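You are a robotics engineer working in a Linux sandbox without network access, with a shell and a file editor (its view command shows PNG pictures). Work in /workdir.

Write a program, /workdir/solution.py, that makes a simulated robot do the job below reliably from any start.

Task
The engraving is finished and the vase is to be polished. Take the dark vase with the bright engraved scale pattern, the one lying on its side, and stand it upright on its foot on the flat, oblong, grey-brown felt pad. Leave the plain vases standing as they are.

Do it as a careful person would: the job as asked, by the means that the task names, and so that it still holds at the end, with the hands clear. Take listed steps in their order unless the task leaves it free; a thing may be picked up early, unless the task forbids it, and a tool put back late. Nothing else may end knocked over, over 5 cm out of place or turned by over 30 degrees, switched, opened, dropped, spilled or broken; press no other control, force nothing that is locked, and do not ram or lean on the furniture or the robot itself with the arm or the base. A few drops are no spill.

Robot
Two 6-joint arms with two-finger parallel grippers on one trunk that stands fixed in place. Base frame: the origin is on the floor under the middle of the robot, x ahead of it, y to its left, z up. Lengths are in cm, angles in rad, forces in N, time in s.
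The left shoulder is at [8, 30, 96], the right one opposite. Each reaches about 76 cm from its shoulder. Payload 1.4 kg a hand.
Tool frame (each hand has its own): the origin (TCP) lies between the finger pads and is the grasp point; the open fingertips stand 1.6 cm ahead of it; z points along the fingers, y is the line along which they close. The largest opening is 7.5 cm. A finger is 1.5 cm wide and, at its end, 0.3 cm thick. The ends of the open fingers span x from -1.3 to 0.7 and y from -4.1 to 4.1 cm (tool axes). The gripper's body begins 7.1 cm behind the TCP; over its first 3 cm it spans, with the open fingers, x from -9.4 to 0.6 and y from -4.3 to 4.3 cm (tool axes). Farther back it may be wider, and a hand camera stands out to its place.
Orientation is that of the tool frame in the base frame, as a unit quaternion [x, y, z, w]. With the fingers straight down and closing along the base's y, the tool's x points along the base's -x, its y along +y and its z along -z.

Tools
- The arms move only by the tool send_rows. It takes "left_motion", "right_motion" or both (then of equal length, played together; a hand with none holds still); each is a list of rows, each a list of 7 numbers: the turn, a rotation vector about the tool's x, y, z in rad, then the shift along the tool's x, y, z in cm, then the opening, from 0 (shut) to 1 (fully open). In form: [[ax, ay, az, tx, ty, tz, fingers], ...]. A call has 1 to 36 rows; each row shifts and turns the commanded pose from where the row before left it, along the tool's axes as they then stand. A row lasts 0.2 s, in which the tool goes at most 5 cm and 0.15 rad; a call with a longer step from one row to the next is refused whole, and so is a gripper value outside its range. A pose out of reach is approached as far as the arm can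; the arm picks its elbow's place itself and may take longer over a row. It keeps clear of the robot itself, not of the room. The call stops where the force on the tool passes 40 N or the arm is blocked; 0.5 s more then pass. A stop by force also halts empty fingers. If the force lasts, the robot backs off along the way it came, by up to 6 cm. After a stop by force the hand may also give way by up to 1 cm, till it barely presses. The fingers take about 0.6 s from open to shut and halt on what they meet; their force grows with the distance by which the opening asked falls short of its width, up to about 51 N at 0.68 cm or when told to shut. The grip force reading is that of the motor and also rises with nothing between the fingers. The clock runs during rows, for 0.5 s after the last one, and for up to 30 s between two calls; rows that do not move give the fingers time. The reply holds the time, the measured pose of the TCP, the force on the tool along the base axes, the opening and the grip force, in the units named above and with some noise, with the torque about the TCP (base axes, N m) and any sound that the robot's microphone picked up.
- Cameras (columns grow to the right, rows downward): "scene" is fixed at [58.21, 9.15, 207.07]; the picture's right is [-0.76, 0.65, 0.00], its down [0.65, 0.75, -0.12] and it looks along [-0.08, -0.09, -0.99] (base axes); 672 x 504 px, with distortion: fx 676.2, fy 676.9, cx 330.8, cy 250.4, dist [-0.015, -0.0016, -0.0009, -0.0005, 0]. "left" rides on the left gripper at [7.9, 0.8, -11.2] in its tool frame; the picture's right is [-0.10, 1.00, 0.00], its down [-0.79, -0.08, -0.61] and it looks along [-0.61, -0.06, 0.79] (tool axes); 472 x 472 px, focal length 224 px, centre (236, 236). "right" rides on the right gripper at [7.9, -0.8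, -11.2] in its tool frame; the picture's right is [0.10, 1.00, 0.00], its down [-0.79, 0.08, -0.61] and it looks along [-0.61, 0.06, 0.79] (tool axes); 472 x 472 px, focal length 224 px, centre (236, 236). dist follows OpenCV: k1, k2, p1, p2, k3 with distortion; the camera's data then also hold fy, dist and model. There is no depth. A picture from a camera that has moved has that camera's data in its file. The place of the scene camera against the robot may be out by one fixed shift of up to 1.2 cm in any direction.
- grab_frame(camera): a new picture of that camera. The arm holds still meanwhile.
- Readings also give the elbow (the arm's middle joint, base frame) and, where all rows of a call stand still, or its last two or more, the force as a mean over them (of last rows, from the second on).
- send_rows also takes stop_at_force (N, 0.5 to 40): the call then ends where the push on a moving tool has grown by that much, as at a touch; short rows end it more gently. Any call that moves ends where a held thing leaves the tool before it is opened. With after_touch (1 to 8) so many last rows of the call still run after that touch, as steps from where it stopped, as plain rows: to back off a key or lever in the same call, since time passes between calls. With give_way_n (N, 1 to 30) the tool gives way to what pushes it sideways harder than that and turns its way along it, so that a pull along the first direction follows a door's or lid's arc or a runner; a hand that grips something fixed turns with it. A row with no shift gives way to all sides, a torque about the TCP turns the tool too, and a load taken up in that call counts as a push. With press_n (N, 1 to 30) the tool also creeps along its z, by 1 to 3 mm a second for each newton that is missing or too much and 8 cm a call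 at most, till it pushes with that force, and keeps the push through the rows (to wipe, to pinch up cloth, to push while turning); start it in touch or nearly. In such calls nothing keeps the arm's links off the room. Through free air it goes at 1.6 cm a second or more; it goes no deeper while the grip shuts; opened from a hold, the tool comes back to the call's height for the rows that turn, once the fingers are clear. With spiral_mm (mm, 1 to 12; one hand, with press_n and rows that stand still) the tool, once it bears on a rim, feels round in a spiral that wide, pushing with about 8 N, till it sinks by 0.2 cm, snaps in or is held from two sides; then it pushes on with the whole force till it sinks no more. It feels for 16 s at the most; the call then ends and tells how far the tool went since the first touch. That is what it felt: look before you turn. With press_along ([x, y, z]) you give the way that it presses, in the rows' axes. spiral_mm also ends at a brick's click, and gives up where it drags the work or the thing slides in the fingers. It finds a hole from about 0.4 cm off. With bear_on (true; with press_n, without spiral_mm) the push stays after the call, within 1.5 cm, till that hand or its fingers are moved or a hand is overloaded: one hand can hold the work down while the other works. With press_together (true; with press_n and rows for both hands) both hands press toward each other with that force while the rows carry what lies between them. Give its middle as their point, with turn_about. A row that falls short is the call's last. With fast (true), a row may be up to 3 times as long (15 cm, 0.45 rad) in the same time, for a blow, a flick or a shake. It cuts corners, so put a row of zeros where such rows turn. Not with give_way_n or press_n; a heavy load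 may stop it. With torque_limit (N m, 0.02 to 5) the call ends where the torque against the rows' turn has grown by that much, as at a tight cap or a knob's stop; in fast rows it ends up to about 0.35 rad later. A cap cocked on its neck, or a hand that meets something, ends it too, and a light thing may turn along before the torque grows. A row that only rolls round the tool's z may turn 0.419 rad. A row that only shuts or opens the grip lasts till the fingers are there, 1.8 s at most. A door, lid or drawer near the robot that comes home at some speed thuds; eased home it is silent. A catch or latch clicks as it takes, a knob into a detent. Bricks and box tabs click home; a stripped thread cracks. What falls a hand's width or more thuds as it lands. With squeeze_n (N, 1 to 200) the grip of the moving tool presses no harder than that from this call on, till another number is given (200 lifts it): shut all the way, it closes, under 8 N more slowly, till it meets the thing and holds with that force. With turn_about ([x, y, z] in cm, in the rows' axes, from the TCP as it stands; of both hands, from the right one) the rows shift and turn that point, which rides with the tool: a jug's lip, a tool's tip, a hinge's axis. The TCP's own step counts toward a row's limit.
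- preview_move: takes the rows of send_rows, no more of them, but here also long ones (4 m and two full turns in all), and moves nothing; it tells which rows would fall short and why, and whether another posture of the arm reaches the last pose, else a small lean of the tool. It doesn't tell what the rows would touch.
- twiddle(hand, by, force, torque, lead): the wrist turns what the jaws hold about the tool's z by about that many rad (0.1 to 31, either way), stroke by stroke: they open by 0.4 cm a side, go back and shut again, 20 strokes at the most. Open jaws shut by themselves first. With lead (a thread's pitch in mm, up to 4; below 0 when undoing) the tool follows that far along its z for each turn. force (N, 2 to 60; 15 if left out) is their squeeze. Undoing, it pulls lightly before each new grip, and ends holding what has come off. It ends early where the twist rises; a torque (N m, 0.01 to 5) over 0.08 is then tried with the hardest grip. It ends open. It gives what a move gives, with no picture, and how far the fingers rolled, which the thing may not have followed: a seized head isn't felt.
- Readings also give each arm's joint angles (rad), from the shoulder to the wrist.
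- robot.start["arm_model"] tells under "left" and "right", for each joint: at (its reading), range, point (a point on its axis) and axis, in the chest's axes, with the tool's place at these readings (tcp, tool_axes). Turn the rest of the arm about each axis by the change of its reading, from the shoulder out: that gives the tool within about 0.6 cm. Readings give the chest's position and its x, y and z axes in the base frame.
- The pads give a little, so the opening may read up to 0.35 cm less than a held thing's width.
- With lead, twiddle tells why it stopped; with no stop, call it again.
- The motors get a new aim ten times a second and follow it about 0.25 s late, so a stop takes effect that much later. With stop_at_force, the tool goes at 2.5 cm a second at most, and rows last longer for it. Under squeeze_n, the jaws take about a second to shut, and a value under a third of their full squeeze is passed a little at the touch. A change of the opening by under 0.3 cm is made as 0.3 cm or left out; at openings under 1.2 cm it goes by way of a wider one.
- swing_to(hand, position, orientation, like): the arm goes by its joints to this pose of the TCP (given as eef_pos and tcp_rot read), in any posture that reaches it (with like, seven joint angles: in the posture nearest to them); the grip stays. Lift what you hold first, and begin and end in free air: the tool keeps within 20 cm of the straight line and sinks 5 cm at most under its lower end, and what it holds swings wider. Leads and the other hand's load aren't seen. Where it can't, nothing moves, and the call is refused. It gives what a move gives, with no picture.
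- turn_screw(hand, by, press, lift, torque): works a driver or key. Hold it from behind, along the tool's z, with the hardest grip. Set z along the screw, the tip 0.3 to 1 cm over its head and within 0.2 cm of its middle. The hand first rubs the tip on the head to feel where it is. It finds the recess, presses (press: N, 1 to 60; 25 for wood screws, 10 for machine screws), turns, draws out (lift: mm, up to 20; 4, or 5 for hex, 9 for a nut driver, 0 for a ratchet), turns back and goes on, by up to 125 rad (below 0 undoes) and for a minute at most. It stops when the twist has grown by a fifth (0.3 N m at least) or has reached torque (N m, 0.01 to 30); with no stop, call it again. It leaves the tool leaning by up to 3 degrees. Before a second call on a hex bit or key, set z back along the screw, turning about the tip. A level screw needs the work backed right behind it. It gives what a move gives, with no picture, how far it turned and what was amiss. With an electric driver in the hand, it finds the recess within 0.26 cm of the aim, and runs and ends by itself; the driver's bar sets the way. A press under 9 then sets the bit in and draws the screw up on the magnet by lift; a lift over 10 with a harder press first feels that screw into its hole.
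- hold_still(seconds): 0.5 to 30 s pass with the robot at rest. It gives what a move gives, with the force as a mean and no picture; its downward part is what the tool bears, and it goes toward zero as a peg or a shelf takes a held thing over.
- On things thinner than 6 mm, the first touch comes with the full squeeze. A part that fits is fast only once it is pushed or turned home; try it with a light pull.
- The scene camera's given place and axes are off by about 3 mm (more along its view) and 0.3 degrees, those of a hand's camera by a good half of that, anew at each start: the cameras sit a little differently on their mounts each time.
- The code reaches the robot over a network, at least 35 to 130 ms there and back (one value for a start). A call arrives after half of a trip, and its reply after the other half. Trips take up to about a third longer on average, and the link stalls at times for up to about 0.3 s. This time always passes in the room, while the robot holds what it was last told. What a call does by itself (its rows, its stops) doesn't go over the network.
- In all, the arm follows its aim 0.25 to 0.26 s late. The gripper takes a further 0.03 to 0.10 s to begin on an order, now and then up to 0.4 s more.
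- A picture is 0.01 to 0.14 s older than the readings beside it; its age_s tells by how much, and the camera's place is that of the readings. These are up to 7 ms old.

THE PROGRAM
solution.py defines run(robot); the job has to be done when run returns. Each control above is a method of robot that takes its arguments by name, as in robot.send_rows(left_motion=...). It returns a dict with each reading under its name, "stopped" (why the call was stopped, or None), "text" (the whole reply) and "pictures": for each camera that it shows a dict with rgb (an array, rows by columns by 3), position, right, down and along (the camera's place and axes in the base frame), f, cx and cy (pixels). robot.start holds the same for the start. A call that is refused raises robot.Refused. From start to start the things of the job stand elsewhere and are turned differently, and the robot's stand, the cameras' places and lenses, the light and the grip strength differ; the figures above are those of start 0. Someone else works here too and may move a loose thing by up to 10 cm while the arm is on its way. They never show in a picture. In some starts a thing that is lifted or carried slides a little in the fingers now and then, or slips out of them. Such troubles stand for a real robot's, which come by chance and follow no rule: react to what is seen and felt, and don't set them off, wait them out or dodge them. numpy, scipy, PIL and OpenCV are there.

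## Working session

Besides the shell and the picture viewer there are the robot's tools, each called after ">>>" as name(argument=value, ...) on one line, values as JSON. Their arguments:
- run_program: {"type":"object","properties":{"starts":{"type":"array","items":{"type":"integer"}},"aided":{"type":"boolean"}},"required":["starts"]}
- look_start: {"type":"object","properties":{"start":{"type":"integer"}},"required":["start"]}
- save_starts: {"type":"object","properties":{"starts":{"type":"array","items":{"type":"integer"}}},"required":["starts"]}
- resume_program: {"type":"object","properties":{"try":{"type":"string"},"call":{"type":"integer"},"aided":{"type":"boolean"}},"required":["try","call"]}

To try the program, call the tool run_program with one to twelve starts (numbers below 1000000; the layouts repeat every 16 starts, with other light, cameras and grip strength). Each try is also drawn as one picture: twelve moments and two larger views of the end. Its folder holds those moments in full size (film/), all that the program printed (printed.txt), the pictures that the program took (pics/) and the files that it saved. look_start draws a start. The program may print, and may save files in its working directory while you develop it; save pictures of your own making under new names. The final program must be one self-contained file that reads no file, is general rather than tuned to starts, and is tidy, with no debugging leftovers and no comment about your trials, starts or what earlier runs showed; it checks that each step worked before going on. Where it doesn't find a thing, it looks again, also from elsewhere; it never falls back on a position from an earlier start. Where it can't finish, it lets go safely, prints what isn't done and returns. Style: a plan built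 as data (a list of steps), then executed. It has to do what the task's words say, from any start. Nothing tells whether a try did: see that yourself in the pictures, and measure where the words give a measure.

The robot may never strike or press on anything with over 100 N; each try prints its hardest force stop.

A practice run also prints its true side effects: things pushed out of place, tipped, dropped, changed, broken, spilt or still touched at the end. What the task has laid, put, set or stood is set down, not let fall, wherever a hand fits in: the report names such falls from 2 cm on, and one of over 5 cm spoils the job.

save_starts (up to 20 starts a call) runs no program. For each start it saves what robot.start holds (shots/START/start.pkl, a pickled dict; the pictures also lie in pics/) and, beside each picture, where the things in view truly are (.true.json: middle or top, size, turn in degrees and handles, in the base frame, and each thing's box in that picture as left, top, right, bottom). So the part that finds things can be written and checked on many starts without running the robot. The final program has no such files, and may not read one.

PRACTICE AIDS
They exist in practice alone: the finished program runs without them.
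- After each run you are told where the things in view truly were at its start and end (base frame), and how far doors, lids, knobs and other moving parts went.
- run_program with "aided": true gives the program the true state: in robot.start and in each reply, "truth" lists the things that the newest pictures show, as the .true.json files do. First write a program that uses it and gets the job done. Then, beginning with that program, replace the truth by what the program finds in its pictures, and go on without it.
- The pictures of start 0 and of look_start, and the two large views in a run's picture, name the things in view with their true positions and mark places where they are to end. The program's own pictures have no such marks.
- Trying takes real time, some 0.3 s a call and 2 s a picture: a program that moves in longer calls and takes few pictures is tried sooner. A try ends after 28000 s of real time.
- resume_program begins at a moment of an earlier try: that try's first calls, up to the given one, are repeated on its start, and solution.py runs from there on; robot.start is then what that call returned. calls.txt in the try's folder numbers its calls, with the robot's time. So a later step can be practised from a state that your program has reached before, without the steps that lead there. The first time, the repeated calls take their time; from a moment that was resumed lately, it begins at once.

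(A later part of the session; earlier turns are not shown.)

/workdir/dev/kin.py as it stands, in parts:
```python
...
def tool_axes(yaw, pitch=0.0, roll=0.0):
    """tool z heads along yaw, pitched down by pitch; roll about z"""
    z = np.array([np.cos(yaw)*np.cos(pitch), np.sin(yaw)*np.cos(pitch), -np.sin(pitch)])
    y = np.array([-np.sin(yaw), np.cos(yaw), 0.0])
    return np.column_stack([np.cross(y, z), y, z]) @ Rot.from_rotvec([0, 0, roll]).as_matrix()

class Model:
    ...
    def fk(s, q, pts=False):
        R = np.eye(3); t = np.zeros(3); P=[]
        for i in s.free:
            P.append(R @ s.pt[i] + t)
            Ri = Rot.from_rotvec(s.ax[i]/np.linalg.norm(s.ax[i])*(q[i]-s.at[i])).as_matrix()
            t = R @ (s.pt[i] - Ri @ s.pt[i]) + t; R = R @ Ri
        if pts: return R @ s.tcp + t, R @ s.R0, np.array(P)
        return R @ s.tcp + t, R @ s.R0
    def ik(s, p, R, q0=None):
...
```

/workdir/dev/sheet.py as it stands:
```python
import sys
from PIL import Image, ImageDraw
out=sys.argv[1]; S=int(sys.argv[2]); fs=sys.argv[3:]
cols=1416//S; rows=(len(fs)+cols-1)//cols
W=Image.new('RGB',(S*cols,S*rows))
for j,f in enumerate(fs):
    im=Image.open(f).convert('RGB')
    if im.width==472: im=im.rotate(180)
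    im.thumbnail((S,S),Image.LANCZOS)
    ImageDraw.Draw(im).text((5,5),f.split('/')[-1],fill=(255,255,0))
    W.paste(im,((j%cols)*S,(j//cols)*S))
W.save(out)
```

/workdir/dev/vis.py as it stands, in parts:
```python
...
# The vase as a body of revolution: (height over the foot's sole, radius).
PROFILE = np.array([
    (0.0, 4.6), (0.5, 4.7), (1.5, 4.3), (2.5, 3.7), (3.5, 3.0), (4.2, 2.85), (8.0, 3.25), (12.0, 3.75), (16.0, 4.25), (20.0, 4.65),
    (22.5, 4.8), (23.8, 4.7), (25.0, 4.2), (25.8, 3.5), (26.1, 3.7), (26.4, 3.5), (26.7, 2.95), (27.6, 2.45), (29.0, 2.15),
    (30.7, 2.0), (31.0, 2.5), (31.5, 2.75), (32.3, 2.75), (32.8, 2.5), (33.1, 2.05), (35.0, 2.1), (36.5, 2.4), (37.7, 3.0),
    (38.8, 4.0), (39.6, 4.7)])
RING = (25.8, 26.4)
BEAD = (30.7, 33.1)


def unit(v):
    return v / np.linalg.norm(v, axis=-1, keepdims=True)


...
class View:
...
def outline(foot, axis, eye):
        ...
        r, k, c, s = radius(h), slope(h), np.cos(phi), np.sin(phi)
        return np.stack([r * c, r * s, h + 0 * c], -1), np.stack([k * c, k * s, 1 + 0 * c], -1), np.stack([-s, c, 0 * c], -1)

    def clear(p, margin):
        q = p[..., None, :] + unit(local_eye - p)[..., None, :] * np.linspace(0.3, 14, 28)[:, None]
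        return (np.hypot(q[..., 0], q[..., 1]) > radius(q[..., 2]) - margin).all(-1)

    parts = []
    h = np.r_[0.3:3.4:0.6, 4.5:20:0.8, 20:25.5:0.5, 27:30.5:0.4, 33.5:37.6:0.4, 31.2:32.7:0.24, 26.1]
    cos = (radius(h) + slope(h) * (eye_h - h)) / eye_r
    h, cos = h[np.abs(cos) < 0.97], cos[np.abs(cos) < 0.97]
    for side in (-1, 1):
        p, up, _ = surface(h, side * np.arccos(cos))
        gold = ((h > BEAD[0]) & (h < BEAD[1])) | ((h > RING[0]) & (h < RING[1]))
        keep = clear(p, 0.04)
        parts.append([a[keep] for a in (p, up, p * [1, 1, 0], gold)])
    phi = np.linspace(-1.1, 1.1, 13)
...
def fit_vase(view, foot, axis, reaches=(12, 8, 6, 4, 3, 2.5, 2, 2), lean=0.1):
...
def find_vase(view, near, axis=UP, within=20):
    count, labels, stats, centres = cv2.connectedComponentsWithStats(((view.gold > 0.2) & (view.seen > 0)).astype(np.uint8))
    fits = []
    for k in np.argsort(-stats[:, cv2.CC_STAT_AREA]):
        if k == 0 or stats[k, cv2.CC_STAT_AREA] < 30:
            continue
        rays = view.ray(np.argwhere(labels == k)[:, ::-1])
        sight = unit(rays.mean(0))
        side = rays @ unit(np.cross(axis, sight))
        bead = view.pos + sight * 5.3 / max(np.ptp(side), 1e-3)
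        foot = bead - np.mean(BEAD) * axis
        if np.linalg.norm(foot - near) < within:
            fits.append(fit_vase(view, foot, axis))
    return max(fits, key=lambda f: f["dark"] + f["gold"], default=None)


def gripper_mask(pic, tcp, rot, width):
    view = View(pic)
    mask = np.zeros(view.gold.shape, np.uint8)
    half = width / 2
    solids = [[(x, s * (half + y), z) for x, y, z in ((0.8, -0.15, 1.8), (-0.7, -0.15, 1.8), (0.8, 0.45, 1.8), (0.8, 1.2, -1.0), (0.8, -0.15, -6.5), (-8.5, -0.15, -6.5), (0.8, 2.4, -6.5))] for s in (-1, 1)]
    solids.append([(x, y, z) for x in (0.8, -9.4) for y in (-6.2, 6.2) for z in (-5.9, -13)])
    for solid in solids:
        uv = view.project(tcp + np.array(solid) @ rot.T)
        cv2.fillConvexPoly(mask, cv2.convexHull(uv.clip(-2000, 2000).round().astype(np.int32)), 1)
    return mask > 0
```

View /workdir/pics/a.png

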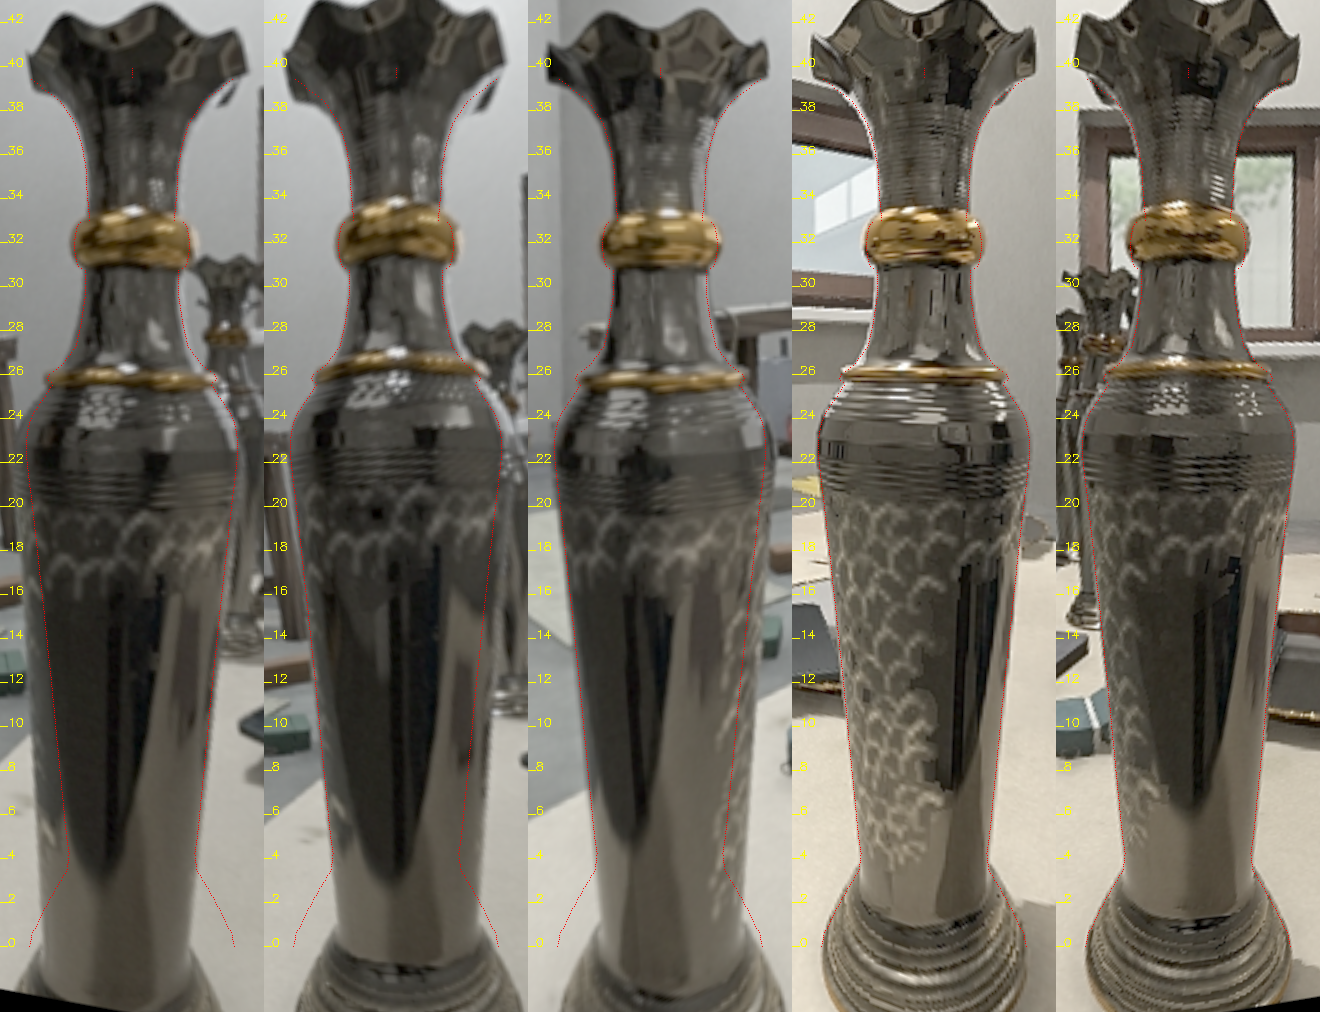

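```bash
cd /workdir; python3 - <<'EOF'
import re
s=open('dev/vis.py').read()
a=s.index('PROFILE = '); b=s.index('def unit')
s=s[:a]+'''PROFILE = np.array([
    (0.0, 4.64), (0.5, 4.55), (1.5, 4.08), (2.5, 3.53), (3.5, 2.94), (4.2, 2.86), (8.0, 3.27), (12.0, 3.66), (16.0, 4.08),
    (19.8, 4.5), (22.3, 4.8), (23.1, 4.79), (23.8, 4.66), (24.4, 4.37), (25.0, 3.95), (25.57, 3.58), (25.64, 3.74),
    (25.83, 3.8), (26.02, 3.74), (26.09, 3.55), (26.4, 3.15), (27.25, 2.55), (28.4, 2.29), (29.6, 2.12), (30.73, 2.12),
    (30.83, 2.39), (31.13, 2.53), (31.57, 2.6), (32.16, 2.6), (32.6, 2.53), (32.9, 2.39), (33.0, 1.98), (34.2, 2.03),
    (35.4, 2.09), (36.4, 2.28), (37.4, 2.59), (38.4, 3.26), (39.5, 4.7)])
RING = (25.57, 26.09)
BEAD = (30.73, 33.0)


'''+s[b:]
s=s.replace("31.2:32.7:0.24, 26.1]","31.2:32.7:0.24, 25.83]")
s=s.replace('''            fits.append(fit_vase(view, foot, axis))
''','''            for tip in (-0.1, 0, 0.1):
                leaning = unit(axis + tip * sight)
                fits.append(fit_vase(view, bead - np.mean(BEAD) * leaning, leaning))
''')
s=s.replace("for x in (0.8, -9.4) for y in (-6.2, 6.2) for z in (-5.9, -13)]","for x in (0.6, -9.4) for y in (-6.2, 6.2) for z in (-6.6, -13)]")
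open('dev/vis.py','w').write(s)
EOF
cat > dev/exp1.py <<'EOF'
import pickle
LOG=[]
def run(robot):
    np.set_printoptions(precision=2,suppress=True,linewidth=170)
    s = robot.start
    M = {h: Model(s, h) for h in ('left','right')}
    S=dict(s)
    def upd(r): S.update(r); return r
    def pose(h): return np.array(S[h+'_eef_pos']), Rot.from_quat(S[h+'_tcp_rot']).as_matrix()
    def swing(h, p, R):
        q, e = M[h].ik(np.array(p,float), R)
        upd(robot.swing_to(hand=h, position=[float(x) for x in p], orientation=[float(x) for x in Rot.from_matrix(R).as_quat()], like=[float(x) for x in q]))
    def move(h,p,R,op,step=1.5,**kw):
        p0,R0=pose(h); rv=Rot.from_matrix(R0.T@R).as_rotvec()
        n=int(min(34,max(1,np.ceil(max(np.linalg.norm(p-p0)/step,np.linalg.norm(rv)/.05)))))
        rows=[]
        for i in range(n):
            Ri=R0@Rot.from_rotvec(rv*i/n).as_matrix()
            rows.append([*map(float,rv/n),*map(float,Ri.T@(p-p0)/n),op])
        r=upd(robot.send_rows(**{h+'_motion':rows+[[0]*6+[op]]*2},**kw))
        if r['stopped']: print('STOP',r['stopped'])
    def look(h,near):
        c=robot.grab_frame(camera=h)['pictures'][h]
        LOG.append((h,{k:v for k,v in S.items() if k!='pictures'},c))
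        view=View(c,gripper_mask(c,*pose(h),S[h+'_gripper_width']))
        f=find_vase(view,near)
        if f:
            p,R=pose(h)
            print('  look',h,'neck',f['foot']+29*f['axis'],'foot',f['foot'],'tilt',np.degrees(f['axis'][:2]),'%.2f %.2f'%(f['dark'],f['gold']),f['n'],'intool',(f['foot']+29*f['axis']-p)@R,np.degrees((f['axis']@R)[1:]))
        else: print('  look',h,None)
        return f
    def say(tag,h):
        r=robot.grab_frame(camera='scene'); LOG.append(('scene',{k:v for k,v in S.items() if k!='pictures'},r['pictures']['scene'],r['truth']))
        t=[t for t in r['truth'] if t['name']=='engraved vase']
        p,R=pose(h)
        print(tag,'t',S['t'],'tcp',p,'pitch %.1f roll %.1f'%(np.degrees(-R[2,2]),np.degrees(R[2,1])),'F',S.get(h+'_mean force'),'w',S[h+'_gripper_width'],S[h+'_gripper_force'],[(x['centre'],x['tilt'],x['foot_top_z']) for x in t])
    T={t['name']:t for t in s['truth']}
    v = np.array(T['engraved vase']['centre'])-[0,0,20.2]; pad=np.array(T['felt pad']['centre'])
    B={'left':np.array([6,30,0.]),'right':np.array([6,-30,0.])}
    def polar(h,p):
        d=(p-B[h])[:2]; return np.linalg.norm(d),np.arctan2(d[1],d[0])
    def cyl(h,r,a,z): return B[h]+[r*np.cos(a),r*np.sin(a),z]
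    h=min(B,key=lambda h:max(polar(h,v)[0],polar(h,pad)[0])); o='left' if h=='right' else 'right'
    print('hand',h)
    r,a=polar(o,v); swing(o,cyl(o,27,a,116),tool_axes(a,.55))
    r,a=polar(h,v); swing(h,cyl(h,r-24,a,112),tool_axes(a,.55))
    look(o,v)
    f=look(h,v)
    for back in (12,6,0):
        n=f['foot']+28.6*f['axis']; r,a=polar(h,n)
        R=tool_axes(a); roll=np.arcsin(f['axis']@R[:,1]); R=tool_axes(a,0,-roll)
        move(h,n-back*R[:,2],R,1); say('back%d'%back,h)
        f=look(h,f['foot']) or f
    move(h,*pose(h),0); upd(robot.hold_still(seconds=.6)); say('shut',h); look(h,v); look(o,v)
    p0,R0=pose(h)
    for dz in (1,2,3,5):
        move(h,p0+[0,0,dz],R0,0,step=.5); say('lift',h); look(h,v); look(o,v)
    r0,a0=polar(h,p0); r1,a1=polar(h,pad)
    for k in (.5,1):
        a=a0+(a1-a0)*k; p=cyl(h,r0+(r1-r0)*k,a,p0[2]+5); R=Rot.from_rotvec([0,0,a-a0]).as_matrix()@R0
        move(h,p,R,0); say('carry',h); look(h,p-[0,0,29])
    r,a=polar(o,pad); swing(o,cyl(o,27,a,116),tool_axes(a,.55)); look(o,pad)
    for i in range(6):
        p,R=pose(h); move(h,p-[0,0,1],R,0,step=.4); say('down',h); look(o,pad)
    for op in (.6,.7,1):
        move(h,*pose(h),op); say('open',h); look(h,pad)
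    p,R=pose(h); move(h,p-12*R[:,2],R,1); say('back',h); look(h,pad); look(o,pad)
    pickle.dump((s,LOG), open('log.pkl','wb'))
EOF
cat dev/kin.py dev/vis.py dev/exp1.py > solution.py
```

```text
(no output)
```

>>> run_program(starts=[0,6], aided=true)

```text
start 0: the program ran to its end; ended at 50 s after 73 calls; force stops 0; side effects: vase work tipped; buff pad was pushed out of place; vase work was dropped, not set down; engraved vase was let fall 10 cm into its place; picture: runs/005_start0/film.png
truly, at the start (base frame, cm): engraved vase middle [59.8, 16.4, 92.3], turned -58.0 degrees; felt pad middle [65.1, -14.8, 73.1]; earphone case ring middle [75.1, 24.9, 72.9], turned to -0.0 degrees (shut 0.0, open 75.0); earphone case middle [78.3, 25.3, 73.2], turned -162.0 degrees; earphone case lid middle [79.2, 22.8, 73.7], turned to 28.0 degrees (shut 0.0, open 100.0)
truly, at the end (base frame, cm): engraved vase middle [61.0, 10.9, 76.8], turned -173.0 degrees; felt pad middle [66.2, -22.0, 73.1]
truly, parts that move: earphone case ring turns from 0 (shut) to 75 (open) degrees: -0 at the start, -0 to -0 on the way, -0 at the end; earphone case lid turns from 0 (shut) to 100 (open) degrees: 28 at the start, 28 to 28 on the way, 28 at the end
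] [ -5.07 -33.42]
carry t 27.0 tcp [ 64.04  -0.09 101.73] pitch 7.4 roll 4.3 F [6.64, 3.68, -8.96] w 4.89 48.6 [([63.2, 0.2, 92.5], 3, [72.0, 113.1])]
  look right neck [ 65.35   0.29 105.29] foot [65.01 -0.99 76.32] tilt [0.67 2.52] 0.40 0.26 74 intool [-3.71  0.01  0.86] [ 6.21 -5.62]
carry t 30.4 tcp [ 64.71 -15.24 104.04] pitch 1.8 roll 6.2 F [7.91, 2.07, -7.72] w 4.89 49.1 [([64.7, -14.4, 95.0], 6, [74.2, 115.8])]
  look right neck [ 69.   -14.33 102.21] foot [ 71.94 -13.22  73.39] tilt [-5.83 -2.18] 0.11 0.16 110 intool [ 1.66 -0.34  4.43] [ 5.43 -7.93]
  look left None
down t 33.3 tcp [ 64.76 -15.24 104.25] pitch 0.7 roll 6.1 F [1.52, 0.77, -6.16] w 4.89 48.0 [([64.9, -14.3, 95.3], 7, [74.5, 116.2])]
  look left None
down t 35.1 tcp [ 64.96 -15.24 104.24] pitch -0.4 roll 6.1 F [-0.89, -0.06, -4.97] w 4.82 44.7 [([64.5, -14.5, 95.1], 4, [74.6, 115.6])]
  look left None
down t 36.8 tcp [ 65.24 -15.12 103.55] pitch -0.9 roll 6.2 F [-1.22, -0.12, -4.55] w 4.8 44.2 [([64.8, -14.5, 94.4], 4, [73.9, 114.9])]
  look left None
down t 38.5 tcp [ 65.48 -15.08 103.51] pitch -2.3 roll 6.2 F [-1.53, -0.14, -4.25] w 4.79 43.5 [([64.9, -14.4, 94.4], 3, [73.9, 114.9])]
  look left None
down t 40.2 tcp [ 65.72 -14.99 103.47] pitch -3.9 roll 6.2 F [-0.4, -0.17, -2.78] w 4.79 43.2 [([65.1, -14.4, 94.4], 4, [73.8, 114.9])]
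  look left None
down t 41.9 tcp [ 65.96 -14.87 103.4 ] pitch -5.4 roll 6.2 F [-1.37, -0.44, -2.14] w 4.77 42.2 [([65.3, -14.3, 94.4], 4, [73.8, 114.9])]
  look left None
open t 43.3 tcp [ 65.98 -14.86 103.56] pitch -5.8 roll 6.2 F [-1.02, -0.15, -3.48] w 4.75 18.5 [([65.3, -14.3, 94.3], 4, [73.7, 114.9])]
  look right neck [ 70.41 -14.91 111.1 ] foot [ 67.01 -16.77  82.36] tilt [6.72 3.68] 0.16 0.25 83 intool [-7.16 -0.36  5.02] [ 7.95 13.09]
open t 44.7 tcp [ 66.18 -14.78 105.34] pitch -9.5 roll 6.1 F [-0.26, 0.02, -2.69] w 5.46 15.7 [([65.3, -14.2, 94.3], 3, [73.7, 114.8])]
  look right neck [ 68.37 -14.92 107.93] foot [ 63.38 -16.23  79.39] tilt [9.87 2.59] 0.18 0.25 76 intool [-2.27 -0.44  2.49] [ 5.86 19.4 ]
open t 46.3 tcp [ 66.04 -14.65 107.62] pitch -13.9 roll 6.0 F [-0.06, 0.42, -2.94] w 7.48 0.8 [([64.9, -13.2, 94.1], 1, [73.8, 114.4])]
  look right neck [ 62.42 -14.28  97.28] foot [ 62.27 -14.37  68.28] tilt [0.3  0.18] 0.21 0.21 52 intool [ 9.3   0.27 -5.8 ] [ 6.13 14.2 ]
back t 49.3 tcp [ 55.07 -17.46 106.03] pitch -16.5 roll 6.0 F [5.12, 1.82, -2.02] w 7.46 0.1 [([61.9, 11.0, 76.9], 90, [71.4, 82.3])]
  look right None
  look left None

start 6: the program ran to its end; ended at 54 s after 73 calls; force stops 0; side effects: vase work tipped; buff pad was pushed out of place; vase work was dropped, not set down; picture: runs/005_start6/film.png
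truly, at the start (base frame, cm): engraved vase middle [61.4, 5.6, 92.3], turned -105.0 degrees; felt pad middle [65.1, -14.8, 73.1]; earphone case middle [78.3, 25.3, 73.2], turned -162.0 degrees; earphone case lid middle [79.2, 22.8, 73.7], turned to 28.0 degrees (shut 0.0, open 100.0)
truly, at the end (base frame, cm): engraved vase middle [61.1, 10.6, 76.8], turned -165.0 degrees; felt pad middle [67.2, -20.1, 73.1]
truly, parts that move: earphone case lid turns from 0 (shut) to 100 (open) degrees: 28 at the start, 28 to 28 on the way, 28 at the end
] [  4.28 -28.64]
carry t 28.9 tcp [ 64.    -4.98 102.54] pitch 5.9 roll 3.4 F [6.88, 3.97, -9.05] w 4.97 55.1 [([62.8, -5.0, 93.3], 4, [72.8, 113.9])]
  look right neck [ 65.71  -4.45 106.66] foot [64.61 -6.15 77.73] tilt [2.17 3.37] 0.23 0.16 86 intool [-4.29  0.05  1.35] [ 5.6  -2.57]
carry t 31.8 tcp [ 64.83 -15.11 105.1 ] pitch 0.6 roll 3.9 F [10.02, 2.74, -7.51] w 4.97 55.2 [([64.5, -14.8, 96.0], 3, [75.5, 116.4])]
  look right neck [ 68.99 -14.39 103.84] foot [ 70.17 -12.48  74.93] tilt [-2.32 -3.77] 0.21 0.16 105 intool [ 1.19 -0.38  4.23] [ 0.8  -3.74]
  look left None
down t 35.0 tcp [ 64.87 -15.09 105.34] pitch -0.4 roll 3.9 F [3.21, 0.88, -6.11] w 4.97 55.8 [([64.6, -14.8, 96.3], 4, [75.7, 116.8])]
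  look left None
down t 36.9 tcp [ 64.98 -15.04 105.2 ] pitch -1.1 roll 3.9 F [0.06, 0.3, -5.29] w 4.97 55.2 [([64.9, -14.7, 96.2], 4, [75.6, 116.8])]
  look left None
down t 38.8 tcp [ 65.22 -14.96 104.05] pitch -0.9 roll 4.0 F [-1.17, -0.26, -4.74] w 4.95 55.4 [([65.0, -14.7, 95.0], 4, [74.5, 115.6])]
  look left None
down t 40.8 tcp [ 65.38 -14.85 103.47] pitch -1.6 roll 4.1 F [0.53, 0.1, -4.72] w 4.95 55.4 [([65.2, -14.7, 94.5], 4, [73.9, 115.0])]
  look left None
down t 42.7 tcp [ 65.66 -14.79 103.4 ] pitch -3.1 roll 4.0 F [-1.67, -0.06, -3.7] w 4.95 55.0 [([65.4, -14.6, 94.4], 3, [73.9, 114.9])]
  look left None
down t 44.6 tcp [ 65.91 -14.72 103.32] pitch -4.4 roll 4.2 F [-1.08, 0.03, -3.17] w 4.95 53.7 [([65.6, -14.5, 94.3], 3, [73.9, 114.8])]
  look left None
open t 46.1 tcp [ 65.93 -14.72 103.31] pitch -4.6 roll 4.2 F [-0.92, -0.12, -3.63] w 4.97 34.6 [([65.6, -14.5, 94.3], 3, [73.9, 114.8])]
  look right neck [ 68.01 -14.62 101.91] foot [ 65.25 -14.26  73.05] tilt [ 5.46 -0.7 ] 0.35 0.13 92 intool [ 1.52 -0.52  1.93] [2.11 9.69]
open t 48.0 tcp [ 66.01 -14.68 105.97] pitch -10.0 roll 4.3 F [-0.45, -0.13, -0.99] w 5.59 22.7 [([66.1, -14.3, 94.2], 2, [73.8, 114.6])]
  look right neck [ 66.39 -14.77 104.98] foot [ 66.82 -15.73  76.  ] tilt [-0.85  1.9 ] 0.61 0.07 91 intool [ 1.02 -0.26  0.17] [6.3  9.61]
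open t 49.8 tcp [ 65.98 -14.54 108.97] pitch -15.3 roll 4.2 F [-0.49, -0.16, -2.85] w 7.48 0.1 [([66.1, -13.3, 94.1], 1, [73.8, 114.4])]
  look right neck [ 66.8  -12.83 104.46] foot [ 69.89 -12.41  75.63] tilt [-6.1  -0.83] 0.53 0.18 92 intool [ 4.77  1.1  -0.04] [4.95 9.35]
back t 53.0 tcp [ 55.05 -17.43 106.94] pitch -17.4 roll 4.1 F [4.86, 1.73, -1.52] w 7.48 0.0 [([61.1, 10.6, 76.8], 90, [69.9, 83.7])]
  look right None
  look left None
```

```bash
cd /workdir; head -32 runs/005_start0/printed.txt | cut -c1-190; python3 dev/sheet.py pics/a.png 283 $(ls runs/005_start0/pics/*_{right,left}.png | sort | tail -n +3 | sed -n '1,2p;4,7p;12,16p;22,27p')
```

```text
hand right
  look left neck [ 60.84  16.45 105.82] foot [62.42 15.76 76.87] tilt [-3.13  1.37] 0.94 0.91 179 intool [-6.54  0.12 30.71] [  0.32 -32.64]
  look right neck [ 60.92  15.85 100.74] foot [59.48 15.58 71.78] tilt [2.84 0.52] 0.81 0.76 159 intool [-3.02 -1.45 26.65] [ -1.4  -27.57]
back12 t 6.4 tcp [ 51.31   8.01 100.51] pitch 0.6 roll 1.3 F [-3.14, -2.25, 1.57] w 7.5 0.0 [([59.8, 16.4, 92.3], 0, [72.1, 112.5])]
  look right neck [ 60.77  16.21 101.13] foot [58.99 15.99 72.18] tilt [3.51 0.43] 0.82 0.82 135 intool [-0.73  0.27 12.51] [-0.59  2.42]
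back6 t 8.6 tcp [ 56.38  12.25 101.17] pitch -1.0 roll 1.6 F [-5.93, -4.74, 0.45] w 7.5 0.1 [([59.8, 16.4, 92.3], 0, [72.1, 112.5])]
  look right neck [ 60.31  16.06 101.31] foot [59.15 16.43 72.34] tilt [ 2.29 -0.72] 0.81 0.78 127 intool [-0.03  0.4   5.46] [-0.42  2.31]
back0 t 10.6 tcp [ 60.35  15.95 100.94] pitch -0.2 roll 1.7 F [-7.58, -6.46, 0.08] w 7.5 0.0 [([59.8, 16.4, 92.3], 0, [72.1, 112.5])]
  look right neck [ 59.37  15.58 101.56] foot [61.2  18.41 72.75] tilt [-3.62 -5.59] 0.42 0.35 94 intool [-0.61  0.37 -0.99] [-0.22 -6.17]
shut t 13.3 tcp [ 60.21  16.17 101.04] pitch 0.1 roll 2.3 F [-3.36, -2.31, 1.36] w 4.93 50.9 [([59.8, 16.4, 92.3], 0, [72.1, 112.5])]
  look right neck [ 60.62  15.99 103.1 ] foot [61.45 17.4  74.14] tilt [-1.64 -2.77] 0.31 0.19 82 intool [-2.07 -0.32  0.19] [ 1.25 -3.15]
  look left neck [76.58 13.62 94.6 ] foot [73.49 13.13 65.77] tilt [6.1  0.96] 0.51 0.19 176 intool [-5.42  1.25 50.12] [  2.18 -24.89]
lift t 15.1 tcp [ 60.22  16.18 101.09] pitch 0.3 roll 2.3 F [-4.01, -3.17, -1.69] w 4.93 51.3 [([59.8, 16.4, 92.3], 0, [72.1, 112.5])]
  look right neck [ 60.38  15.88 102.87] foot [61.21 18.1  73.96] tilt [-1.65 -4.38] 0.42 0.15 71 intool [-1.79 -0.25 -0.08] [ 0.1  -4.37]
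  look left neck [76.64 13.61 94.61] foot [73.76 13.08 65.76] tilt [5.69 1.04] 0.49 0.21 177 intool [-5.47  1.25 50.16] [  2.17 -25.27]
lift t 17.2 tcp [ 60.23  16.21 101.22] pitch 2.1 roll 2.4 F [0.36, 0.62, -3.62] w 4.91 50.3 [([59.8, 16.4, 92.3], 0, [72.1, 112.5])]
  look right neck [ 60.42  15.99 103.47] foot [59.5  16.52 74.49] tilt [ 1.82 -1.05] 0.21 0.22 70 intool [-2.26 -0.2  -0.09] [ 0.37 -1.46]
  look left neck [58.29 18.05 99.08] foot [55.16 20.47 70.35] tilt [ 6.18 -4.79] 0.50 0.22 148 intool [ 0.56  1.12 31.71] [ -3.38 -23.53]
lift t 19.8 tcp [ 60.16  16.04 101.39] pitch 4.2 roll 2.4 F [1.52, 1.35, -4.52] w 4.9 48.9 [([59.8, 16.3, 92.3], 0, [72.1, 112.6])]
  look right neck [ 61.22  16.82 105.17] foot [63.39 17.69 76.26] tilt [-4.29 -1.72] 0.19 0.33 76 intool [-3.87  0.06  1.03] [ 3.89 -8.55]
  look left neck [64.53 15.99 97.59] foot [65.14 15.14 68.61] tilt [-1.2   1.68] 0.49 0.19 162 intool [-1.71  0.64 38.06] [  1.11 -31.36]
lift t 23.2 tcp [ 59.96  15.86 101.61] pitch 5.8 roll 2.3 F [2.03, 1.61, -8.58] w 4.89 48.3 [([59.5, 16.0, 92.3], 0, [72.1, 112.5])]
  look right neck [ 60.75  16.32 104.87] foot [62.59 17.78 75.97] tilt [-3.63 -2.9 ] 0.15 0.34 69 intool [-3.34 -0.03  0.56] [  2.39 -10.4 ]
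  look left neck [ 54.41  18.44 100.7 ] foot [57.06 20.31 71.88] tilt [-5.24 -3.68] 0.36 0.24 148 intool [ 1.1   0.58 27.56] [ -5.07 -33.42]
carry t 27.0 tcp [ 64.04  -0.09 101.73] pitch 7.4 roll 4.3 F [6.64, 3.68, -8.96] w 4.89 48.6 [([63.2, 0.2, 92.5], 3, [72.0, 113.1])]
  look right neck [ 65.35   0.29 105.29] foot [65.01 -0.99 76.32] tilt [0.67 2.52] 0.40 0.26 74 intool [-3.71  0.01  0.86] [ 6.21 -5.62]
carry t 30.4 tcp [ 64.71 -15.24 104.04] pitch 1.8 roll 6.2 F [7.91, 2.07, -7.72] w 4.89 49.1 [([64.7, -14.4, 95.0], 6, [74.2, 115.8])]
  look right neck [ 69.   -14.33 102.21] foot [ 71.94 -13.22  73.39] tilt [-5.83 -2.18] 0.11 0.16 110 intool [ 1.66 -0.34  4.43] [ 5.43 -7.93]
  look left None
down t 33.3 tcp [ 64.76 -15.24 104.25] pitch 0.7 roll 6.1 F [1.52, 0.77, -6.16] w 4.89 48.0 [([64.9, -14.3, 95.3], 7, [74.5, 116.2])]
  look left None
down t 35.1 tcp [ 64.96 -15.24 104.24] pitch -0.4 roll 6.1 F [-0.89, -0.06, -4.97] w 4.82 44.7 [([64.5, -14.5, 95.1], 4, [74.6, 115.6])]
```

View /workdir/pics/a.png

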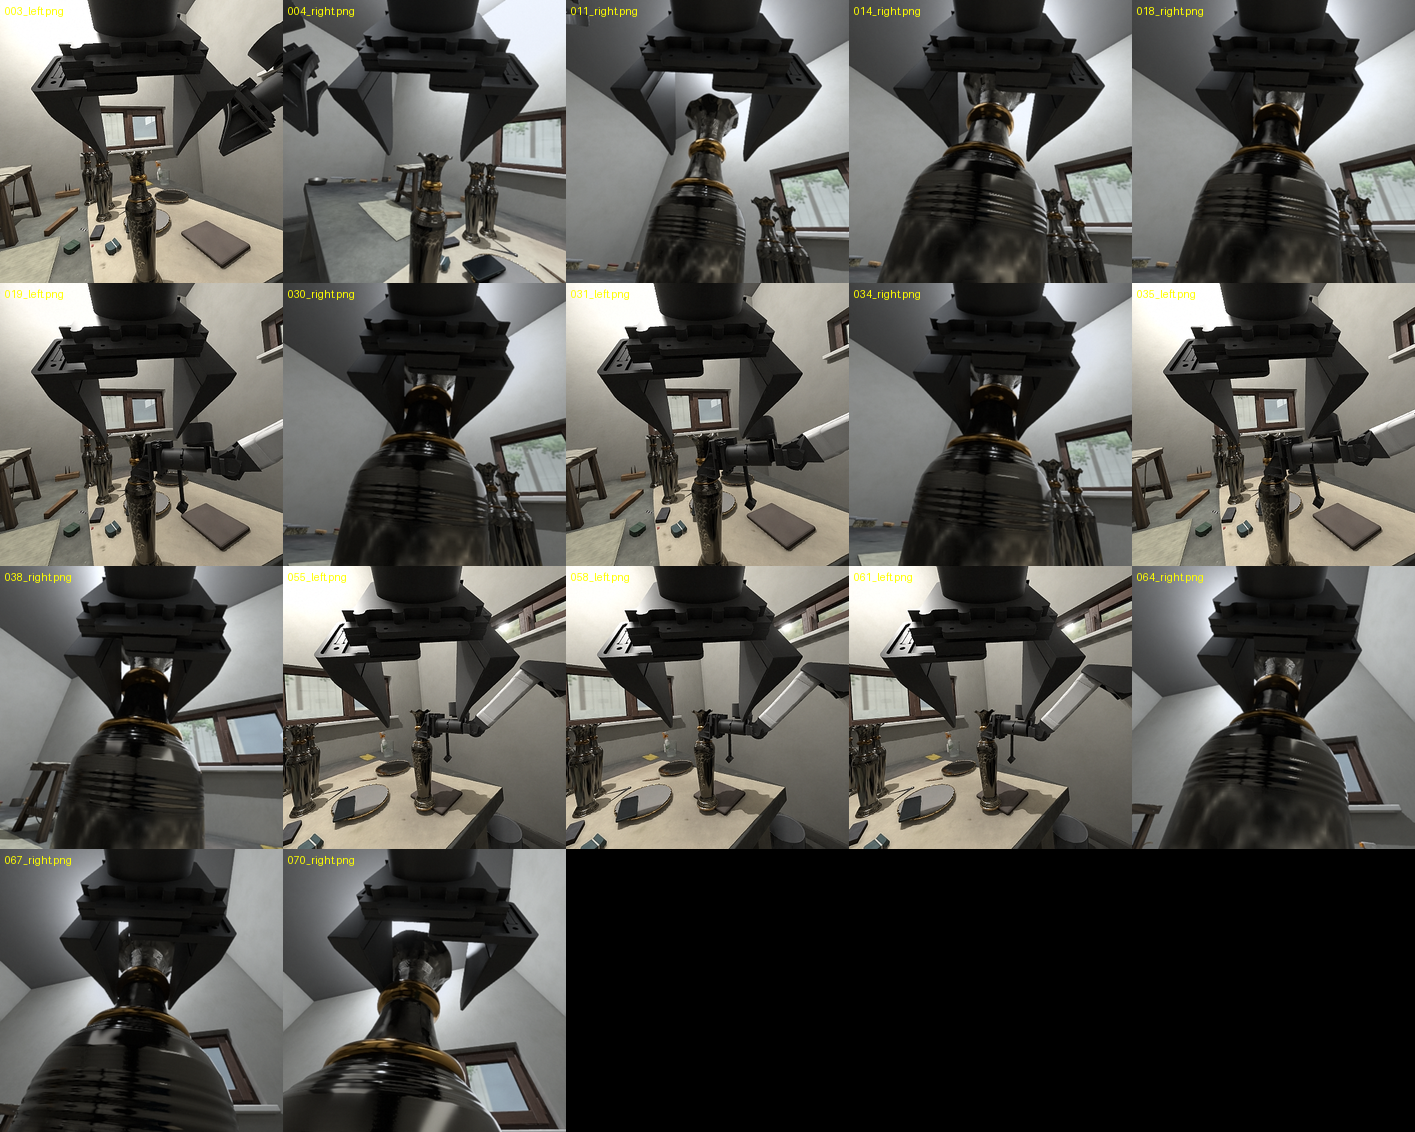

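```bash
cd /workdir; cat > dev/exp2.py <<'EOF'
import pickle
LOG=[]; DAT=[]
K=np.array([80,80,1,80,10,10,10.])
def jac(M,q):
    p,R=M.fk(q); J=np.zeros((6,7))
    for i in M.free:
        d=q.copy(); d[i]+=1e-5; a,b=M.fk(d); J[:3,i]=(a-p)/1e-5/100; J[3:,i]=Rot.from_matrix(b@R.T).as_rotvec()/1e-5
    return J
def run(robot):
    np.set_printoptions(precision=2,suppress=True,linewidth=190)
    s = robot.start
    M = {h: Model(s, h) for h in ('left','right')}
    S=dict(s); aim={}
    def upd(r): S.update(r); return r
    def pose(h): return np.array(S[h+'_eef_pos']), Rot.from_quat(S[h+'_tcp_rot']).as_matrix()
    def joints(h): return np.array(S[h+'_joint angles'])
    def swing(h, p, R):
        q, e = M[h].ik(np.array(p,float), R)
        upd(robot.swing_to(hand=h, position=[float(x) for x in p], orientation=[float(x) for x in Rot.from_matrix(R).as_quat()], like=[float(x) for x in q]))
        aim[h]=(np.array(p,float),R)
    def move(h,p,R,op,load=0,step=1.5,**kw):
        q,e=M[h].ik(p,R,joints(h)); qc=q+jac(M[h],q)[2]*load/K
        p,R=M[h].fk(qc)
        p0,R0=aim[h]; rv=Rot.from_matrix(R0.T@R).as_rotvec()
        n=int(min(32,max(1,np.ceil(max(np.linalg.norm(p-p0)/step,np.linalg.norm(rv)/.05)))))
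        rows=[]
        for i in range(n):
            Ri=R0@Rot.from_rotvec(rv*i/n).as_matrix()
            rows.append([*map(float,rv/n),*map(float,Ri.T@(p-p0)/n),op])
        r=upd(robot.send_rows(**{h+'_motion':rows+[[0]*6+[op]]*4},**kw)); aim[h]=(p,R)
        if r['stopped']: print('STOP',r['stopped'])
        qm=M[h].ik(*pose(h),joints(h))[0]
        tau=jac(M[h],qm).T@np.r_[S[h+'_mean force'],S[h+'_wrist_torque']]
        DAT.append((h,load,q,qc,qm,joints(h),tau,pose(h),aim[h]))
        extra=[l for l in r['text'].split('\n') if not any(l.startswith(k) for k in ('t:','left_','right_','chest'))]
        print('   load',load,'dq(mrad)',np.delete(1000*(qc-qm),2).round(),'tau',np.delete(-tau,2),extra if 'allow' not in ''.join(extra) or len(extra)>1 else '')
    def look(h,near):
        c=robot.grab_frame(camera=h)['pictures'][h]
        LOG.append((h,{k:v for k,v in S.items() if k!='pictures'},c))
        view=View(c,gripper_mask(c,*pose(h),S[h+'_gripper_width']))
        return find_vase(view,near)
    def say(tag,h):
        r=robot.grab_frame(camera='scene'); LOG.append(('scene',{k:v for k,v in S.items() if k!='pictures'},r['pictures']['scene'],r['truth']))
        t=[t for t in r['truth'] if t['name']=='engraved vase']
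        p,R=pose(h)
        print(tag,'tcp',p,'pitch %.1f roll %.1f'%(np.degrees(-R[2,2]),np.degrees(R[2,1])),'F',S.get(h+'_mean force'),'w',S[h+'_gripper_width'],[(x['centre'],x['tilt'],x['foot_top_z'][0]) for x in t])
    T={t['name']:t for t in s['truth']}
    v = np.array(T['engraved vase']['centre'])-[0,0,20.2]; pad=np.array(T['felt pad']['centre'])
    B={'left':np.array([6,30,0.]),'right':np.array([6,-30,0.])}
    def polar(h,p):
        d=(p-B[h])[:2]; return np.linalg.norm(d),np.arctan2(d[1],d[0])
    def cyl(h,r,a,z): return B[h]+[r*np.cos(a),r*np.sin(a),z]
    h=min(B,key=lambda h:max(polar(h,v)[0],polar(h,pad)[0])); o='left' if h=='right' else 'right'
    print('hand',h)
    r,a=polar(o,v); swing(o,cyl(o,25,a,114),tool_axes(a,.7))
    r,a=polar(h,v); swing(h,cyl(h,r-24,a,112),tool_axes(a,.7))
    print(robot.preview_move(**{h+'_motion':[[0,0,0,0,0,0,1]]})['text'])
    look(o,v)
    f=look(h,v)
    for back in (12,6,0):
        n=f['foot']+28.6*f['axis']; r,a=polar(h,n)
        R=tool_axes(a); roll=np.arcsin(f['axis']@R[:,1]); R=tool_axes(a,0,-roll)
        move(h,n-back*R[:,2],R,1); say('back%d'%back,h)
        f=look(h,f['foot']) or f
    p0,R0=pose(h)
    move(h,p0,R0,0); say('shut',h); look(h,v); look(o,v)
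    for load in (2,4,5,6,7,8):
        move(h,p0,R0,0,load,step=1); say('load',h)
        if pose(h)[0][2]>p0[2]+1.2: break
    for dz in (2,4,5,4,2,4):
        move(h,p0+[0,0,dz],R0,0,load,step=.5); say('lift%d'%dz,h)
    look(h,v); look(o,v)
    r0,a0=polar(h,p0)
    for dr,da in ((-3,0),(0,0),(0,-.05),(0,0)):
        a=a0+da; move(h,cyl(h,r0+dr,a,p0[2]+4),Rot.from_rotvec([0,0,a-a0]).as_matrix()@R0,0,load); say('carry',h)
    move(h,p0,R0,0,load,step=.5); say('down',h)
    for l in (4,2,0):
        move(h,p0,R0,0,l,step=.7); say('unload',h)
    p,R=pose(h); move(h,p,R,0); say('relax',h)
    for op in (.7,1):
        move(h,p,R,op); say('open',h); look(h,v)
    move(h,p-12*R[:,2],R,1); say('back',h); look(h,v); look(o,v)
    pickle.dump((s,LOG,DAT), open('log.pkl','wb'))
EOF
cat dev/kin.py dev/vis.py dev/exp2.py > solution.py
```

```text
(no output)
```

>>> run_program(starts=[6], aided=true)

```text
start 6: the program ran to its end; ended at 73 s after 72 calls; force stops 0; side effects: none; picture: runs/006_start6/film.png
truly, at the start (base frame, cm): engraved vase middle [61.4, 5.6, 92.3], turned -105.0 degrees; felt pad middle [65.1, -14.8, 73.1]; earphone case middle [78.3, 25.3, 73.2], turned -162.0 degrees; earphone case lid middle [79.2, 22.8, 73.7], turned to 28.0 degrees (shut 0.0, open 100.0)
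truly, at the end (base frame, cm): engraved vase middle [61.4, 5.1, 92.4], turned -105.0 degrees; felt pad middle [65.1, -14.8, 73.1]
truly, parts that move: earphone case lid turns from 0 (shut) to 100 (open) degrees: 28 at the start, 28 to 28 on the way, 28 at the end
load 8 dq(mrad) [   0.  -89.  -36. -209.   -2.   -9.] tau [-0.   -6.14 -2.86 -1.68 -0.02 -0.04] 
carry tcp [ 59.48   4.21 103.9 ] pitch 1.2 roll 2.1 F [7.69, 4.96, -8.74] w 4.86 [([58.8, 3.8, 94.2], 3, 73.7)]
   load 8 dq(mrad) [  -1.  -43.  -61. -179.   -2.   -9.] tau [ 0.17 -4.06 -4.83 -2.18 -0.05 -0.05] 
carry tcp [ 61.45   5.53 106.5 ] pitch -1.9 roll 2.2 F [-7.88, -5.32, -8.12] w 4.86 [([61.2, 5.4, 96.9], 0, 76.7)]
   load 8 dq(mrad) [  -0.  -51.  -59. -186.   -5.   -4.] tau [ 0.17 -3.8  -3.09 -1.53 -0.05  0.01] 
carry tcp [ 63.26   2.68 105.94] pitch -1.2 roll 1.9 F [-0.91, -0.8, -6.12] w 4.86 [([62.9, 2.5, 96.3], 1, 76.1)]
   load 8 dq(mrad) [   5.  -51.  -59. -185.    1.   -3.] tau [ 0.05 -4.37 -4.05 -1.91 -0.03 -0.03] 
carry tcp [ 61.7    5.27 105.96] pitch -1.2 roll 1.8 F [-3.47, -2.23, -7.61] w 4.86 [([61.4, 5.0, 96.3], 1, 76.1)]
   load 8 dq(mrad) [   4.  -51.  -41. -210.    3.   -4.] tau [ 0.05 -3.31 -2.48 -1.31  0.01 -0.01] 
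down tcp [ 61.76   5.49 102.13] pitch -0.7 roll 1.9 F [0.01, -0.14, -5.0] w 4.86 [([61.4, 5.1, 92.5], 1, 72.2)]
   load 4 dq(mrad) [   1.  -21.  -22. -113.   -0.   -2.] tau [ 0.18 -1.73 -1.42 -0.73 -0.02 -0.04] 
unload tcp [ 61.67   5.53 101.77] pitch -0.3 roll 1.8 F [-0.43, -0.66, -2.67] w 4.86 [([61.4, 5.1, 92.4], 1, 72.0)]
   load 2 dq(mrad) [  1.  -8.  -9. -67.  -0.  -4.] tau [ 0.    0.   -0.13 -0.1   0.04 -0.05] 
unload tcp [ 61.7    5.56 101.63] pitch -0.2 roll 1.8 F [-0.42, -0.38, 0.12] w 4.86 [([61.4, 5.1, 92.4], 1, 72.0)]
   load 0 dq(mrad) [  2.   7.   2. -20.  -0.  -3.] tau [ 0.13  0.87  0.41  0.2  -0.02 -0.02] 
unload tcp [ 61.72   5.48 101.51] pitch -0.0 roll 1.8 F [-0.82, -0.8, 1.4] w 4.86 [([61.4, 5.1, 92.3], 1, 72.0)]
   load 0 dq(mrad) [ 2.  0. -3.  6.  3. -1.] tau [-0.05  0.58  0.66  0.38 -0.   -0.03] 
relax tcp [ 61.75   5.4  101.53] pitch -0.2 roll 1.8 F [0.82, 0.64, 0.75] w 4.86 [([61.4, 5.1, 92.4], 1, 72.0)]
   load 0 dq(mrad) [ 2.  0. -2.  5.  3. -1.] tau [ 0.04 -0.    0.05  0.04 -0.01  0.01] 
open tcp [ 61.75   5.41 101.55] pitch -0.2 roll 1.8 F [0.18, 0.05, -0.07] w 5.28 [([61.4, 5.1, 92.4], 1, 72.0)]
   load 0 dq(mrad) [ 2.  0. -2.  5.  3. -1.] tau [ 0.07 -0.03 -0.   -0.02 -0.06 -0.  ] 
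open tcp [ 61.74   5.42 101.55] pitch -0.2 roll 1.8 F [0.12, 0.04, 0.0] w 7.48 [([61.4, 5.1, 92.4], 1, 72.0)]
   load 0 dq(mrad) [  3. -16.   5.  -6.   6.  -2.] tau [ 0.11 -0.95  0.39 -0.13 -0.02  0.01] 
back tcp [ 51.73  -0.88 100.75] pitch 1.0 roll 1.9 F [4.33, 2.46, -1.22] w 7.48 [([61.4, 5.1, 92.4], 1, 72.0)]
```

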